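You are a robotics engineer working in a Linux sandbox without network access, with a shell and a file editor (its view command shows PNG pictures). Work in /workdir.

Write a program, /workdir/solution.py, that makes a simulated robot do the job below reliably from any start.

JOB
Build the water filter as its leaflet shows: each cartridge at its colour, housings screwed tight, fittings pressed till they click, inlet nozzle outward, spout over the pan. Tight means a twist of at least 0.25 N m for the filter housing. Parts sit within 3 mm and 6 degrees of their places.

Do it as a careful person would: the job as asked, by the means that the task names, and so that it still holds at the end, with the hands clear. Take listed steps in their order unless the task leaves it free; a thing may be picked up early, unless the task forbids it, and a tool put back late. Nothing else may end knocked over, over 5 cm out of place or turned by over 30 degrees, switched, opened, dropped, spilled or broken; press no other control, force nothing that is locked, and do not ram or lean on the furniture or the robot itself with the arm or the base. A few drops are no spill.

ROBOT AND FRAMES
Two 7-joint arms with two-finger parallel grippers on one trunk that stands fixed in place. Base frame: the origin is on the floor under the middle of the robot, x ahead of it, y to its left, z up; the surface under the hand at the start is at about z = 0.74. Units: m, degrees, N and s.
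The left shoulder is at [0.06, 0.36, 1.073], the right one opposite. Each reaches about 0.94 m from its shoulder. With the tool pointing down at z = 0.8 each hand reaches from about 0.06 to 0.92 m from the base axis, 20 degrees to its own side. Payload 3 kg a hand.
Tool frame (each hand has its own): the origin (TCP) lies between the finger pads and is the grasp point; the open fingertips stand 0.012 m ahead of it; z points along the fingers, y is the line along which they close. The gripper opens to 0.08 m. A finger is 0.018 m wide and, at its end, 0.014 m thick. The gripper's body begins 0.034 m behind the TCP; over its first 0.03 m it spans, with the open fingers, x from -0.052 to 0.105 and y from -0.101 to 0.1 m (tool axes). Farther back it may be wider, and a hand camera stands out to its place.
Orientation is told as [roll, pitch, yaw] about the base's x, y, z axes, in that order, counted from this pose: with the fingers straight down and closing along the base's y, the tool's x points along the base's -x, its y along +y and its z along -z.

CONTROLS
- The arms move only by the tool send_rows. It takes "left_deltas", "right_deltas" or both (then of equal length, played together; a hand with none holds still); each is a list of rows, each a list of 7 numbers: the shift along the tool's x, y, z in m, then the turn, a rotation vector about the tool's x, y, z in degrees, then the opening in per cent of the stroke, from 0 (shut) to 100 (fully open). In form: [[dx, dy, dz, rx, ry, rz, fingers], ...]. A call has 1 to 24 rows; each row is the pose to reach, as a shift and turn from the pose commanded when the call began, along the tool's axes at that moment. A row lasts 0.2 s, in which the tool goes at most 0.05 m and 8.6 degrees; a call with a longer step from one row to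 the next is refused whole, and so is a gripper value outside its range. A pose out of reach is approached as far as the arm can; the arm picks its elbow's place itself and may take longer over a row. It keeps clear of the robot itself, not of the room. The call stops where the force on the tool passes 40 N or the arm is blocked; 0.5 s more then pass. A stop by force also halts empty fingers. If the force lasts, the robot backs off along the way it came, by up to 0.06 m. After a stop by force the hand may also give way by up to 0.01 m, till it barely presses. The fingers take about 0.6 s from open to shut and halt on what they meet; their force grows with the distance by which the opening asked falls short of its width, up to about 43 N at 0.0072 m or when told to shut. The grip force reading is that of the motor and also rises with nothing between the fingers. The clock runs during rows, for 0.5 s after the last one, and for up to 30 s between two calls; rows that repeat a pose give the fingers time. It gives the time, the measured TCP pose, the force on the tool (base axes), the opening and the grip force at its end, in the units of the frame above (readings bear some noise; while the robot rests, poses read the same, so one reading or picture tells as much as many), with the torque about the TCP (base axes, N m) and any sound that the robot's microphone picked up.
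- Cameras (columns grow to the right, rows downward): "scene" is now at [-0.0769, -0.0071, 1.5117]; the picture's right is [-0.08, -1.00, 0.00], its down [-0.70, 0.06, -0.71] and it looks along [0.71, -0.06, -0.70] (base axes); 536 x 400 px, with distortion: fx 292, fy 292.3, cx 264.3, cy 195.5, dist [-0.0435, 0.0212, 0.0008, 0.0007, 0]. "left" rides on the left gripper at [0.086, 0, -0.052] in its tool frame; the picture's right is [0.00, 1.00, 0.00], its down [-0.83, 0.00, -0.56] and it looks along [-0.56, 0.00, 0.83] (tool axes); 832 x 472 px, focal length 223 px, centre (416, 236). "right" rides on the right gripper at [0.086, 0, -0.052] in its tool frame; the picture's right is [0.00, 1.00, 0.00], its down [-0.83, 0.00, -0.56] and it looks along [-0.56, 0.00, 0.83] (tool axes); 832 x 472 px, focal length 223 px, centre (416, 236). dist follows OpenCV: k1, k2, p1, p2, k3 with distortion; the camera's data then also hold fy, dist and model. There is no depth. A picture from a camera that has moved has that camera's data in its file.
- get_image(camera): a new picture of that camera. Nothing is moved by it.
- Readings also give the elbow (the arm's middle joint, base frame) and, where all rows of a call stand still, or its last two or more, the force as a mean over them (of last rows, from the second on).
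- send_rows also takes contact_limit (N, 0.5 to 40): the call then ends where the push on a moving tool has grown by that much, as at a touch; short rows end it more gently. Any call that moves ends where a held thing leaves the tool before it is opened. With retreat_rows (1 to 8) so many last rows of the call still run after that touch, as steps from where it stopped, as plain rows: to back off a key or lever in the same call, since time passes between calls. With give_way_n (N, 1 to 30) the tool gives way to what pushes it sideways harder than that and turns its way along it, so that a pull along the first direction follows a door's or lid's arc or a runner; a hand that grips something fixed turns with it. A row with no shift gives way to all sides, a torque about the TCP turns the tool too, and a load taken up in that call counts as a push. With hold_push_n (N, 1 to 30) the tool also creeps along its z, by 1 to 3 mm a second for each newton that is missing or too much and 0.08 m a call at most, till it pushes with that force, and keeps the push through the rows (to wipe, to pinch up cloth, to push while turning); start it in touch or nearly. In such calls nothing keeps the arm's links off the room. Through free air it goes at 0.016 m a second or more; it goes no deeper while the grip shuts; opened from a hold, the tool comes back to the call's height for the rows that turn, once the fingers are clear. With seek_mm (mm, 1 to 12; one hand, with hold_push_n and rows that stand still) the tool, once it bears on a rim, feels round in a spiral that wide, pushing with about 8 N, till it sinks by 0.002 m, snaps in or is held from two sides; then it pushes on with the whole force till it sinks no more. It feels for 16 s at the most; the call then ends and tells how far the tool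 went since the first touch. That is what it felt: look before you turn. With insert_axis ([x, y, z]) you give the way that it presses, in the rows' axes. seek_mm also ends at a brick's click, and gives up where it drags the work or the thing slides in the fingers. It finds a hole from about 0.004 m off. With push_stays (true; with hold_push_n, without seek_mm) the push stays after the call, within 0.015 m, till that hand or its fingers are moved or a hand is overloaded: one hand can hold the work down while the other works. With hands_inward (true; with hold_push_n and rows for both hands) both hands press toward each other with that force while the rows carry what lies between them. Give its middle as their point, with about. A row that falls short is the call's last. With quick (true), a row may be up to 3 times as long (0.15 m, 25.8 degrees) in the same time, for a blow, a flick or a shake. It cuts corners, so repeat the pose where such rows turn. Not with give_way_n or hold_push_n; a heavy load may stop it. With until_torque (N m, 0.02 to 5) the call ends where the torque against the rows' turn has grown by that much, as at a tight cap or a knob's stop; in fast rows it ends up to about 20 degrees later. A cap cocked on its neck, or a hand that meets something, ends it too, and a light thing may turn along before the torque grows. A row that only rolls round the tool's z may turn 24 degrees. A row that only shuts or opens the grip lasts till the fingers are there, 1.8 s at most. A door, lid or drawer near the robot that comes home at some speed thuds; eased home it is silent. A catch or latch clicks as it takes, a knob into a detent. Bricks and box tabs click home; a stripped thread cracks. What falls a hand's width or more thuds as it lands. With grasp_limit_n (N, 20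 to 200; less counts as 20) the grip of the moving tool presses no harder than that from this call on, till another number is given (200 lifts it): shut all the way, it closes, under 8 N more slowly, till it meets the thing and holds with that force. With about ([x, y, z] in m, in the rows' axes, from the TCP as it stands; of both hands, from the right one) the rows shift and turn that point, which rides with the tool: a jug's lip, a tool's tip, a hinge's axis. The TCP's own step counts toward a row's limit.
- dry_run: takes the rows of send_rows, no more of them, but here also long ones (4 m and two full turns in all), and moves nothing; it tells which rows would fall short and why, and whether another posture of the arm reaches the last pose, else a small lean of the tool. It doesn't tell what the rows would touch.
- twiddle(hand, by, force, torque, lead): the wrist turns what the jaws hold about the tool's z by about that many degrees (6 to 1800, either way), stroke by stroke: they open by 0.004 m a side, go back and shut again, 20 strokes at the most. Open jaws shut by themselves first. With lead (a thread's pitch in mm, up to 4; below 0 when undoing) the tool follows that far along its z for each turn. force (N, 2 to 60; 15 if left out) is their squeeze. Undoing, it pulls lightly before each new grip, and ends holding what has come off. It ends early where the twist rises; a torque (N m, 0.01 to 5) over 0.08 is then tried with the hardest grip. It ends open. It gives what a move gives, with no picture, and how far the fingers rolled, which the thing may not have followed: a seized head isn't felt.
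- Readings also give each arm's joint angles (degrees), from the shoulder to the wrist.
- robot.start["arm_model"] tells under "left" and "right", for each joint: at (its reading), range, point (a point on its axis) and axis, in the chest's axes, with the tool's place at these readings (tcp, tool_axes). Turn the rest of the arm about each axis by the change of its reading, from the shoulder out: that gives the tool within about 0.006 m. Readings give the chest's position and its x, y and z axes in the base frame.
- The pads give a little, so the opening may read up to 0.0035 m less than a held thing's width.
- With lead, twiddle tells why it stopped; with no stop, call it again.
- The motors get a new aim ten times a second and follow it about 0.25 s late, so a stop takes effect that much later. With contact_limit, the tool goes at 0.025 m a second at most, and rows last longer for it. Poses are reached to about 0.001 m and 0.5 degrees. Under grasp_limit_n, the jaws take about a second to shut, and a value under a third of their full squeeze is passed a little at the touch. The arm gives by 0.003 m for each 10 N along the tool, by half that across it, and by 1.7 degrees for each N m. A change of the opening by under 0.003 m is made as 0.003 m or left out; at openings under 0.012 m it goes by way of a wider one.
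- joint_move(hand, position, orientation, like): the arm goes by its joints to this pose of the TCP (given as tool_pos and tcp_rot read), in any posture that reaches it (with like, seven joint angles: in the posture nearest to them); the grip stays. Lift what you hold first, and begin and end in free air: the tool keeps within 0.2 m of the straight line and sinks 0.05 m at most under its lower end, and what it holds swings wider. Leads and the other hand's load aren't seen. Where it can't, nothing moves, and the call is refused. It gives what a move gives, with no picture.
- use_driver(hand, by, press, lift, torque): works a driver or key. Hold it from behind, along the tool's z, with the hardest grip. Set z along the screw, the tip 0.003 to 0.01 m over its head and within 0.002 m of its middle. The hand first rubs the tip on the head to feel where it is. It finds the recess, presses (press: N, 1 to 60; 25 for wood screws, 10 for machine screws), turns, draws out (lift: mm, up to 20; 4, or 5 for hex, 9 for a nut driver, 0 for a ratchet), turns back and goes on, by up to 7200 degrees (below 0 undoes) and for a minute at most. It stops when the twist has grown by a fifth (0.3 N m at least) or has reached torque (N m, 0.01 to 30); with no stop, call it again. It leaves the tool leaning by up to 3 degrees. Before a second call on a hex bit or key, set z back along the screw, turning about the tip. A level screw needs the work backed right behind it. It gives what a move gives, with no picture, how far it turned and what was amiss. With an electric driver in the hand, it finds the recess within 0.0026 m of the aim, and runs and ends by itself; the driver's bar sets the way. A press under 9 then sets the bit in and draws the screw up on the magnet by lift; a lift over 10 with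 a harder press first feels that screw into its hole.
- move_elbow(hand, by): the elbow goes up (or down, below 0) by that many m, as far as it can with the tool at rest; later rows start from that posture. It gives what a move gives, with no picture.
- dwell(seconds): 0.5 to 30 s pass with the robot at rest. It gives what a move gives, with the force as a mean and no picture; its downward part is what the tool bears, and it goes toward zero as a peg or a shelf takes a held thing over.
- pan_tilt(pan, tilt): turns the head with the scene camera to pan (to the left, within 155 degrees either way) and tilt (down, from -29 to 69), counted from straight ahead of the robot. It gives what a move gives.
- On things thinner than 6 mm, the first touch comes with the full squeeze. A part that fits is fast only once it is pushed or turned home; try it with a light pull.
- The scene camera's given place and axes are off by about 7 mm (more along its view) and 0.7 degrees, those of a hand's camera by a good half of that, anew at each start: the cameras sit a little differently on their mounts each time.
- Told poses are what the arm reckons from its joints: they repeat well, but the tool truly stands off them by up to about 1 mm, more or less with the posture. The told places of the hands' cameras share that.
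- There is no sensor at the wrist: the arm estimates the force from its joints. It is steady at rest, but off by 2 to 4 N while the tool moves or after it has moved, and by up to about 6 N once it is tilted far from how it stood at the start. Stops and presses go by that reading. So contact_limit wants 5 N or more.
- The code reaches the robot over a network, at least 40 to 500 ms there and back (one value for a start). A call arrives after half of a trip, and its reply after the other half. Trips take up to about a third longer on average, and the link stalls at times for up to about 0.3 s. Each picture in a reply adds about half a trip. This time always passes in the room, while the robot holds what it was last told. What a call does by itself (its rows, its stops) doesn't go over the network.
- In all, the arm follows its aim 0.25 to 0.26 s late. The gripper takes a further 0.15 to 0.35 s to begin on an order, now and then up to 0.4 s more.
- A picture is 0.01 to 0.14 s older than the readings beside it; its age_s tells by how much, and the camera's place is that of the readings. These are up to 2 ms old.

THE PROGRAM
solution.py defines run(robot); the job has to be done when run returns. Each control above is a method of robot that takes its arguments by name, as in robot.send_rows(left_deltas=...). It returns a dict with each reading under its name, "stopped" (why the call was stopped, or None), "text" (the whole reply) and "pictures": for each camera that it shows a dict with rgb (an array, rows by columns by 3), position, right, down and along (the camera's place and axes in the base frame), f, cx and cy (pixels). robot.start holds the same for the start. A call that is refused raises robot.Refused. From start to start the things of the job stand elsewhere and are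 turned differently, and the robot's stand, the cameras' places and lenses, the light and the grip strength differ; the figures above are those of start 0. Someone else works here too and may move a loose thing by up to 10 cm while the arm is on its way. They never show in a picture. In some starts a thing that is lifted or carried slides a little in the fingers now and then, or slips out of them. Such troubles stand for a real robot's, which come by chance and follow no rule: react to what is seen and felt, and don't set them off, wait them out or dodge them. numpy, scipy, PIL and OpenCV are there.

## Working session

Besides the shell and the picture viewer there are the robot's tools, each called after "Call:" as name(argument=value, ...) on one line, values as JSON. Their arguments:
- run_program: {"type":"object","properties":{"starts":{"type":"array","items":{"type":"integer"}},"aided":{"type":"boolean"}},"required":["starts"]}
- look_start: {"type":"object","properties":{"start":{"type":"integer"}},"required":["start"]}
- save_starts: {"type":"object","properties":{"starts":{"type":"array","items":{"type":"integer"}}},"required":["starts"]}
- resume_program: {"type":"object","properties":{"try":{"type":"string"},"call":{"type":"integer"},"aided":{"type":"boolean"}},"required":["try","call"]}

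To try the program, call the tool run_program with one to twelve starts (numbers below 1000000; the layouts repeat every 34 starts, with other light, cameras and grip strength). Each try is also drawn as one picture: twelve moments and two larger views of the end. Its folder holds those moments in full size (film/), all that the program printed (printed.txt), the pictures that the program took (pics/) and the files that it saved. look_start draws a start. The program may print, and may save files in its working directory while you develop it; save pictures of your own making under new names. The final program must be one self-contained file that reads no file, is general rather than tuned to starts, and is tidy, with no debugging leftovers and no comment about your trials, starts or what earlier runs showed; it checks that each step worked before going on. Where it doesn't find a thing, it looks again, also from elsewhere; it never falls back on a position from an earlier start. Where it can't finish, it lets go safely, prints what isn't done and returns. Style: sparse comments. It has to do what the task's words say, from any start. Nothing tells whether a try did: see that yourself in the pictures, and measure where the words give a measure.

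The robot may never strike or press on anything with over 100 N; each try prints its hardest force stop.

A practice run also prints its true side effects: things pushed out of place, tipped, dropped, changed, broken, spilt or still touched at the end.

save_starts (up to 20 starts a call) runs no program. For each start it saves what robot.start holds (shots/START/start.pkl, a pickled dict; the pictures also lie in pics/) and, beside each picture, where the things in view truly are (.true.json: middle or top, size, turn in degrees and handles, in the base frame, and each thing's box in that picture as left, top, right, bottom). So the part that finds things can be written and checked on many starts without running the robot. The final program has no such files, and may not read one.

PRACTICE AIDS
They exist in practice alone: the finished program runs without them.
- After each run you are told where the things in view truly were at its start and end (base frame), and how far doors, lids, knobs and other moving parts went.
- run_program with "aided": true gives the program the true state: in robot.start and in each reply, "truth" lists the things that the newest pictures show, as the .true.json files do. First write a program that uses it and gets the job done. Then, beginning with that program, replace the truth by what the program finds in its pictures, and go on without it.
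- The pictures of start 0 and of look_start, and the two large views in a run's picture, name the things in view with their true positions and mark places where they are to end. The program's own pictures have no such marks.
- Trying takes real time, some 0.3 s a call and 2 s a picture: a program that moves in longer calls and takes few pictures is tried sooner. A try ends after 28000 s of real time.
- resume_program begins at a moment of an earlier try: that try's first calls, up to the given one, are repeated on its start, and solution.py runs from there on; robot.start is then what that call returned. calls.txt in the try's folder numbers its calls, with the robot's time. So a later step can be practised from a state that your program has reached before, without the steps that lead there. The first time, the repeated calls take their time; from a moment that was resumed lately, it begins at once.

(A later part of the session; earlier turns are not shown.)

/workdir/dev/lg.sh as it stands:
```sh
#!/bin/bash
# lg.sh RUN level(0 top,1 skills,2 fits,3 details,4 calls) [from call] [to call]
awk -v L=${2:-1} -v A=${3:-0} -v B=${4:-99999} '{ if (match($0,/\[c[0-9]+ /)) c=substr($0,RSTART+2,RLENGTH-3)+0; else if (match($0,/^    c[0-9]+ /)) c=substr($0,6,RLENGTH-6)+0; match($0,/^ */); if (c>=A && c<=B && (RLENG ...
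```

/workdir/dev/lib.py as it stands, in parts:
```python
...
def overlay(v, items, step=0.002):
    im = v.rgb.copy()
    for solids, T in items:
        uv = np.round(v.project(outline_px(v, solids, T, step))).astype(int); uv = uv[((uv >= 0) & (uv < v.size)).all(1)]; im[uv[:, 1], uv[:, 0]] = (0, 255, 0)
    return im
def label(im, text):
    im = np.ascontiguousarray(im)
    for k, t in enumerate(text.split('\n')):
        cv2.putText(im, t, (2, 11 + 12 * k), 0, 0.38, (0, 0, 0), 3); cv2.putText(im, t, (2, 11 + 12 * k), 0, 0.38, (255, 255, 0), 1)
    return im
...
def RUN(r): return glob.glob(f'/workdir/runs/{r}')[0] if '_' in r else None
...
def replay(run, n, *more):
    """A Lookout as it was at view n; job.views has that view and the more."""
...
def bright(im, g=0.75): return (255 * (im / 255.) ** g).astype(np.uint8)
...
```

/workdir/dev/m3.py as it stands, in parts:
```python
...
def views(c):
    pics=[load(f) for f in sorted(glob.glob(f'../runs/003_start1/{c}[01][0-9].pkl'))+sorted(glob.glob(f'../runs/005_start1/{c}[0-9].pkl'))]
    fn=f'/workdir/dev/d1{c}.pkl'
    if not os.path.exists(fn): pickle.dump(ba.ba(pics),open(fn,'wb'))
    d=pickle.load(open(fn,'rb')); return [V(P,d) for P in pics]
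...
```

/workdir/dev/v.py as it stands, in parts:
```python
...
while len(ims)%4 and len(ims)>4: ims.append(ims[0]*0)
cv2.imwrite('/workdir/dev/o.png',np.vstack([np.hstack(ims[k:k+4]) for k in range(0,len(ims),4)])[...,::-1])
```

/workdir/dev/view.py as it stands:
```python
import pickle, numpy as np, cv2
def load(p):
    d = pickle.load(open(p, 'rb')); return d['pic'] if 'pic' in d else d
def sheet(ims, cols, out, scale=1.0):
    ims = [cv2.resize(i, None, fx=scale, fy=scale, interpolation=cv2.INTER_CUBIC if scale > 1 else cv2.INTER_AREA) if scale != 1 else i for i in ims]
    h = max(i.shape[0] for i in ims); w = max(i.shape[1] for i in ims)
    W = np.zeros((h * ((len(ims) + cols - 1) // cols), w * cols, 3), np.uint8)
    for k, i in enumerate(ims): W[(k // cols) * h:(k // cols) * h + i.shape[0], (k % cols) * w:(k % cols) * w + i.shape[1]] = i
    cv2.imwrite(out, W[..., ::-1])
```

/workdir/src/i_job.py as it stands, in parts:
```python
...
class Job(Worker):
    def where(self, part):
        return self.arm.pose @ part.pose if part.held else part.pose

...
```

```bash
cd /workdir; cat > dev/w.py <<'E'
# w.py RUN:n ... : whole views with the known parts outlined
from lib import *
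ims=[]
for a in sys.argv[1:]:
    run,n=a.split(':'); job=replay(run,int(n)); v=job.views[0]
    ims.append(label(cv2.resize(bright(overlay(v,[(p.kind.solids,job.where(p)) for p in job.bench.parts if p.pose is not None],0.003),0.85),(624,354),interpolation=cv2.INTER_AREA),a))
if len(ims)%2 and len(ims)>1: ims.append(ims[0]*0)
cv2.imwrite('/workdir/dev/o.png',np.vstack([np.hstack(ims[k:k+2]) for k in range(0,len(ims),2)])[...,::-1])
E
dev/py dev/w.py 024_start3:30 024_start3:31 024_start11:56 024_start11:57
```

```text
(no output)
```

View /workdir/dev/o.png

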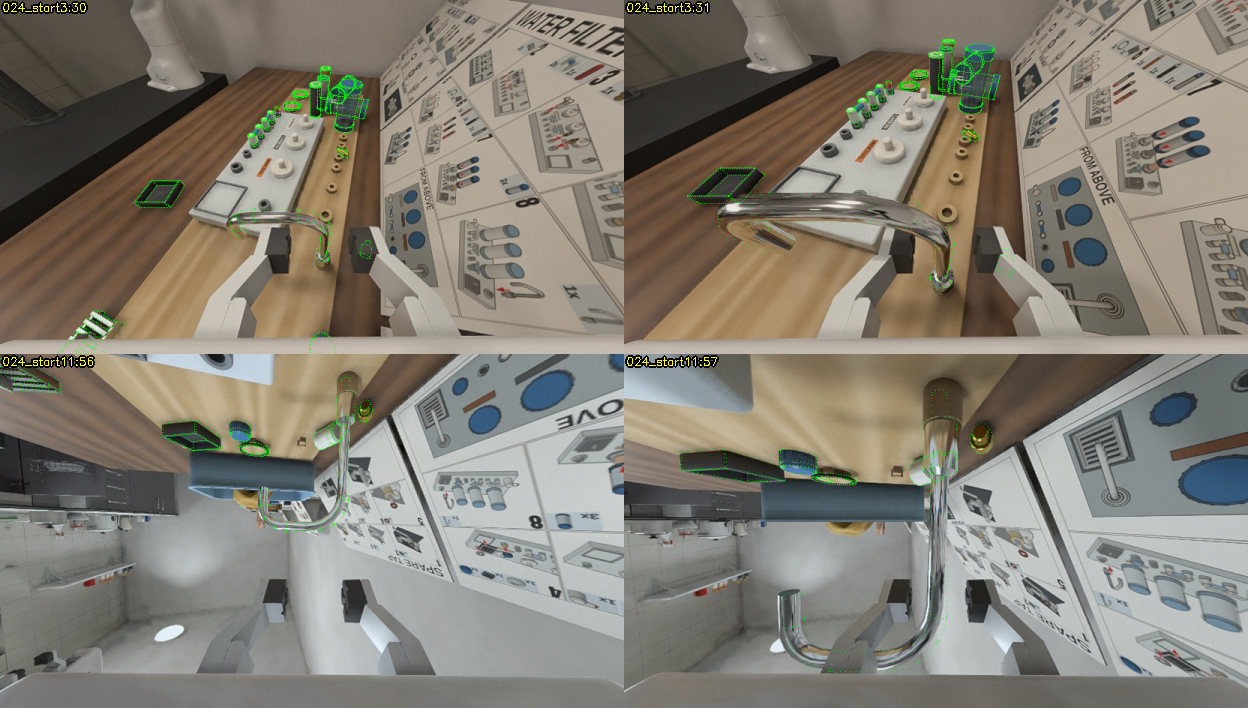

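```bash
cd /workdir; for s in 1 2 3 6 7 8 9 11 12 13; do grep -v "^    \|^   [a-z]" runs/024_start$s/log.txt | grep -B2 "TROUBLE.*\(otherwise\|where it was\)" | grep LOCATE | sed "s/  LOCATE/$s/; s/ lead.*//"; done | cut -c1-150
```

```text
1 v[67, 68] inlet elbow (-159.9 0.2 760.0) -> (-159.1 -0.1 760.0) tilt 180 turn 180.0 q 0.73 e 0.63 f 0.74 s 1.4
1 v[67, 68, 69, 70] inlet elbow (-159.1 -0.1 760.0) -> (-160.0 -0.4 760.0) tilt 0 turn 180.0 q 0.70 e 0.60 f 0.78 s 3.6
1 v[87, 88] tap knob (196.1 -393.9 753.2) -> (196.5 -391.7 750.8) tilt 169 turn 163.7 q 0.69 e 0.59 f 0.98 s 2.2
1 v[87, 88, 89, 90] tap knob (196.5 -391.7 750.8) -> (196.3 -393.1 753.4) tilt 165 turn 16.7 q 0.65 e 0.55 f 0.96 s 5.3
2 v[63, 64] inlet elbow (-159.6 0.6 760.0) -> LOST q 0.26 e 0.27 f -0.06 s 1.3
3 v[30, 31] spout (152.8 -185.7 829.1) -> LOST q 0.36 e 0.26 f 0.50 s 2.7
7 v[170, 171] spout (152.5 -187.6 829.1) -> (145.7 -187.2 837.7) tilt 2 turn 2.4 q 0.56 e 0.46 f 0.62 s 1.6
7 v[170, 171, 172, 173] spout (145.7 -187.2 837.7) -> (153.2 -185.9 829.1) tilt 0 turn 4.2 q 0.60 e 0.50 f 0.52 s 3.9
8 v[78, 79] inlet elbow (-160.1 60.0 760.0) -> (-160.1 59.4 760.0) tilt 0 turn 17.4 q 0.75 e 0.65 f 0.72 s 1.3
8 v[78, 79, 80, 81] inlet elbow (-160.1 59.4 760.0) -> (-159.9 59.8 760.0) tilt 0 turn 0.2 q 0.71 e 0.61 f 0.79 s 3.6
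9 v[71, 72] inlet elbow (197.1 -260.1 758.0) -> (196.3 -261.3 758.2) tilt 108 turn 171.8 q 0.84 e 0.74 f 0.94 s 2.0
9 v[71, 72, 73, 74] inlet elbow (196.3 -261.3 758.2) -> (196.2 -261.0 758.2) tilt 108 turn 0.2 q 0.79 e 0.69 f 0.89 s 4.2
11 v[34, 35] inlet sieve (115.7 -430.9 751.3) -> (115.7 -433.5 754.4) tilt 90 turn 20.3 q 0.69 e 0.59 f 0.77 s 0.5
11 v[34, 35, 36, 37] inlet sieve (115.7 -433.5 754.4) -> (115.6 -432.2 747.0) tilt 89 turn 2.8 q 0.75 e 0.65 f 0.80 s 2.6
11 v[43, 44] inlet sieve (115.6 -432.2 747.0) -> (115.7 -429.5 753.7) tilt 170 turn 80.9 q 0.76 e 0.66 f 0.96 s 1.3
11 v[43, 44, 45, 46] inlet sieve (115.7 -429.5 753.7) -> (115.8 -432.1 746.7) tilt 90 turn 80.2 q 0.83 e 0.73 f 0.88 s 3.4
11 v[47, 48] inlet sieve (115.8 -432.1 746.7) -> (115.4 -429.1 759.3) tilt 28 turn 61.7 q 0.75 e 0.65 f 0.93 s 1.4
11 v[47, 48, 49, 50] inlet sieve (115.4 -429.1 759.3) -> (115.7 -432.3 749.8) tilt 88 turn 59.9 q 0.76 e 0.66 f 0.88 s 3.2
11 v[56, 57] spout (153.4 -185.3 829.1) -> LOST q 0.40 e 0.37 f 0.12 s 1.8
12 v[82, 83] inlet elbow (-159.8 -59.2 760.3) -> (-160.2 -60.4 760.0) tilt 0 turn 15.0 q 0.74 e 0.64 f 0.66 s 1.3
12 v[82, 83, 84, 85] inlet elbow (-160.2 -60.4 760.0) -> (-159.9 -60.0 760.0) tilt 0 turn 0.5 q 0.71 e 0.61 f 0.64 s 3.6
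12 v[186, 187] spout (45.4 -126.7 864.3) -> LOST q 0.20 e 0.18 f 0.07 s 2.3
12 v[217, 218] spout (-4.0 -123.6 801.7) -> (-8.2 -117.3 801.5) tilt 78 turn 142.2 q 0.56 e 0.46 f 0.54 s 2.6
12 v[217, 218, 219, 220] spout (-8.2 -117.3 801.5) -> (-8.0 -119.6 805.4) tilt 80 turn 4.8 q 0.61 e 0.51 f 0.63 s 5.3
13 v[148, 149] filter housing (159.7 363.7 776.6) -> (160.8 361.9 776.5) tilt 90 turn 179.9 q 0.63 e 0.53 f 0.79 s 2.2
13 v[148, 149, 150, 151] filter housing (160.8 361.9 776.5) -> (161.0 361.8 776.6) tilt 90 turn 0.0 q 0.59 e 0.49 f 0.70 s 4.2
13 v[161, 162] filter housing (161.0 361.8 776.6) -> (159.0 362.9 776.6) tilt 90 turn 179.9 q 0.66 e 0.56 f 0.64 s 2.6
13 v[161, 162, 163, 164] filter housing (159.0 362.9 776.6) -> (159.0 363.2 776.6) tilt 90 turn 0.3 q 0.63 e 0.53 f 0.74 s 5.2
13 v[165, 166] filter housing (159.0 363.2 776.6) -> (160.6 361.4 776.6) tilt 90 turn 179.5 q 0.64 e 0.54 f 0.79 s 2.2
13 v[165, 166, 167, 168] filter housing (160.6 361.4 776.6) -> (160.8 361.3 776.6) tilt 90 turn 0.1 q 0.60 e 0.50 f 0.69 s 4.2
13 v[169, 170] filter housing (160.8 361.3 776.6) -> (159.1 363.1 776.6) tilt 90 turn 179.9 q 0.61 e 0.51 f 0.69 s 3.0
13 v[169, 170, 171, 172] filter housing (159.1 363.1 776.6) -> (159.0 363.4 776.6) tilt 90 turn 0.0 q 0.61 e 0.51 f 0.77 s 5.6
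13 v[173, 174] filter housing (159.0 363.4 776.6) -> (160.7 361.6 776.6) tilt 90 turn 179.8 q 0.66 e 0.56 f 0.79 s 2.2
13 v[173, 174, 175, 176] filter housing (160.7 361.6 776.6) -> (160.8 361.4 776.5) tilt 90 turn 0.1 q 0.61 e 0.51 f 0.70 s 4.2
13 v[177, 178] filter housing (160.8 361.4 776.5) -> (159.0 363.1 776.4) tilt 90 turn 179.8 q 0.55 e 0.45 f 0.69 s 3.0
13 v[177, 178, 179, 180] filter housing (159.0 363.1 776.4) -> (159.1 363.3 776.4) tilt 90 turn 0.1 q 0.62 e 0.52 f 0.77 s 5.7
13 v[190, 191] spout (152.0 -188.0 829.1) -> (143.5 -187.3 829.1) tilt 0 turn 3.7 q 0.62 e 0.52 f 0.52 s 1.5
13 v[190, 191, 192, 193] spout (143.5 -187.3 829.1) -> (147.9 -186.1 829.1) tilt 0 turn 0.1 q 0.59 e 0.49 f 0.40 s 4.5
```

```bash
cd /workdir; W=150 dev/lg.sh 024_start6 2 673 690 | head -32; ls runs/024_start6/ck06* runs/024_start1/ck09*; W=150 dev/lg.sh 024_start1 2 927 930 | head -12
```

```text
== drip grid (-40.0 -135.0 794.2) [c673 t1197.3 r1507 u268]
DONE drip grid off [ 0.5 -0.1  2. ] turn 0.4 [c673 t1197.3 r1507 u268]
== sediment cartridge (40.0 125.0 838.8) [c673 t1197.3 r1507 u268]
  plan stand filter housing (206.3 149.7 775.0) tilt 85 w/o none 14.5s
  plan fetch filter housing (206.3 149.7 775.0) tilt 85 w/o none 12.5s
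  plan stand filter housing (206.3 149.7 775.0) tilt 85  4.6 r w55+16 lean 36 26.5s
 TAKE stand filter housing 8.6 r w55+16 lean 36 tcp (-1.1 3.9 57.5) [c673 t1197.3 r1561 u283]
  LOCATE v[105, 106] filter housing (206.3 149.7 775.0) -> (205.9 153.4 774.1) tilt 90 turn 4.7 q 0.58 e 0.48 f 0.89 s 2.9 lead 0.62
 TROUBLE there is no room for the fingers
 RECOVER sediment cartridge [c683 t1227.3 r1575 u284]
== sediment cartridge (40.0 125.0 838.8) [c684 t1230.4 r1576 u284]
  plan stand filter housing (205.9 153.4 774.1) tilt 90 w/o none 12.7s
  plan fetch filter housing (205.9 153.4 774.1) tilt 90 w/o none 9.8s
  plan stand filter housing (205.9 153.4 774.1) tilt 90  none 12.3s
  plan fetch filter housing (205.9 153.4 774.1) tilt 90  none 8.4s
 MAKE_ROOM  [c684 t1230.4 r1619 u300]
  plan stand filter housing (205.9 153.4 774.1) tilt 90 w/o none 9.8s
  plan fetch filter housing (205.9 153.4 774.1) tilt 90 w/o none 7.9s
  plan stand filter housing (119.9 268.0 776.6) tilt 90 w/o 2.5 l w51+16 lean 15 22.8s
  plan direct sediment cartridge (56.5 283.8 796.5) tilt 0  0.5 l w32+16 lean 0 17.5s
 TAKE direct sediment cartridge 0.5 l w32+16 lean 0 tcp (0.0 0.0 25.2) [c684 t1230.4 r1678 u324]
runs/024_start1/ck0927.pkl
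runs/024_start1/ck0962.pkl
runs/024_start1/ck0994.pkl
runs/024_start6/ck0606.pkl
runs/024_start6/ck0640.pkl
runs/024_start6/ck0673.pkl
runs/024_start6/ck0684.pkl
== drip grid (-40.0 -135.0 794.2) [c927 t1538.0 r1778 u309]
DONE drip grid off [0.6 0.  2.5] turn 0.8 [c927 t1538.0 r1778 u309]
== sediment cartridge (40.0 125.0 838.8) [c927 t1538.0 r1778 u309]
  plan stand filter housing (178.9 273.2 775.8) tilt 98 w/o 4.5 l w51+16 lean 17 24.6s
  plan stand filter housing (223.5 130.7 767.9) tilt 90 w/o none 10.5s
  plan fetch filter housing (223.5 130.7 767.9) tilt 90 w/o none 7.0s
  plan stand filter housing (223.5 130.7 767.9) tilt 90  none 11.4s
  plan fetch filter housing (223.5 130.7 767.9) tilt 90  none 9.2s
 MAKE_ROOM  [c927 t1538.0 r1841 u324]
  plan stand filter housing (223.5 130.7 767.9) tilt 90 w/o none 10.5s
  plan fetch filter housing (223.5 130.7 767.9) tilt 90 w/o none 7.1s
  plan direct sediment cartridge (40.1 324.7 796.5) tilt 0  0.5 l w32+16 lean 0 16.8s
```

```bash
cd /workdir; wc -l src/*.py; nproc; free -g
```

```text
   236 src/a_geom.py
   165 src/b_models.py
   394 src/c_vision.py
   268 src/d_arm.py
    81 src/e_bench.py
   158 src/f_plan.py
   175 src/g_eyes.py
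   209 src/h_hands.py
   240 src/i_job.py
  1926 total
2
               total        used        free      shared  buff/cache   available
Mem:               3           0           3           0           0           3
Swap:              0           0           0
```

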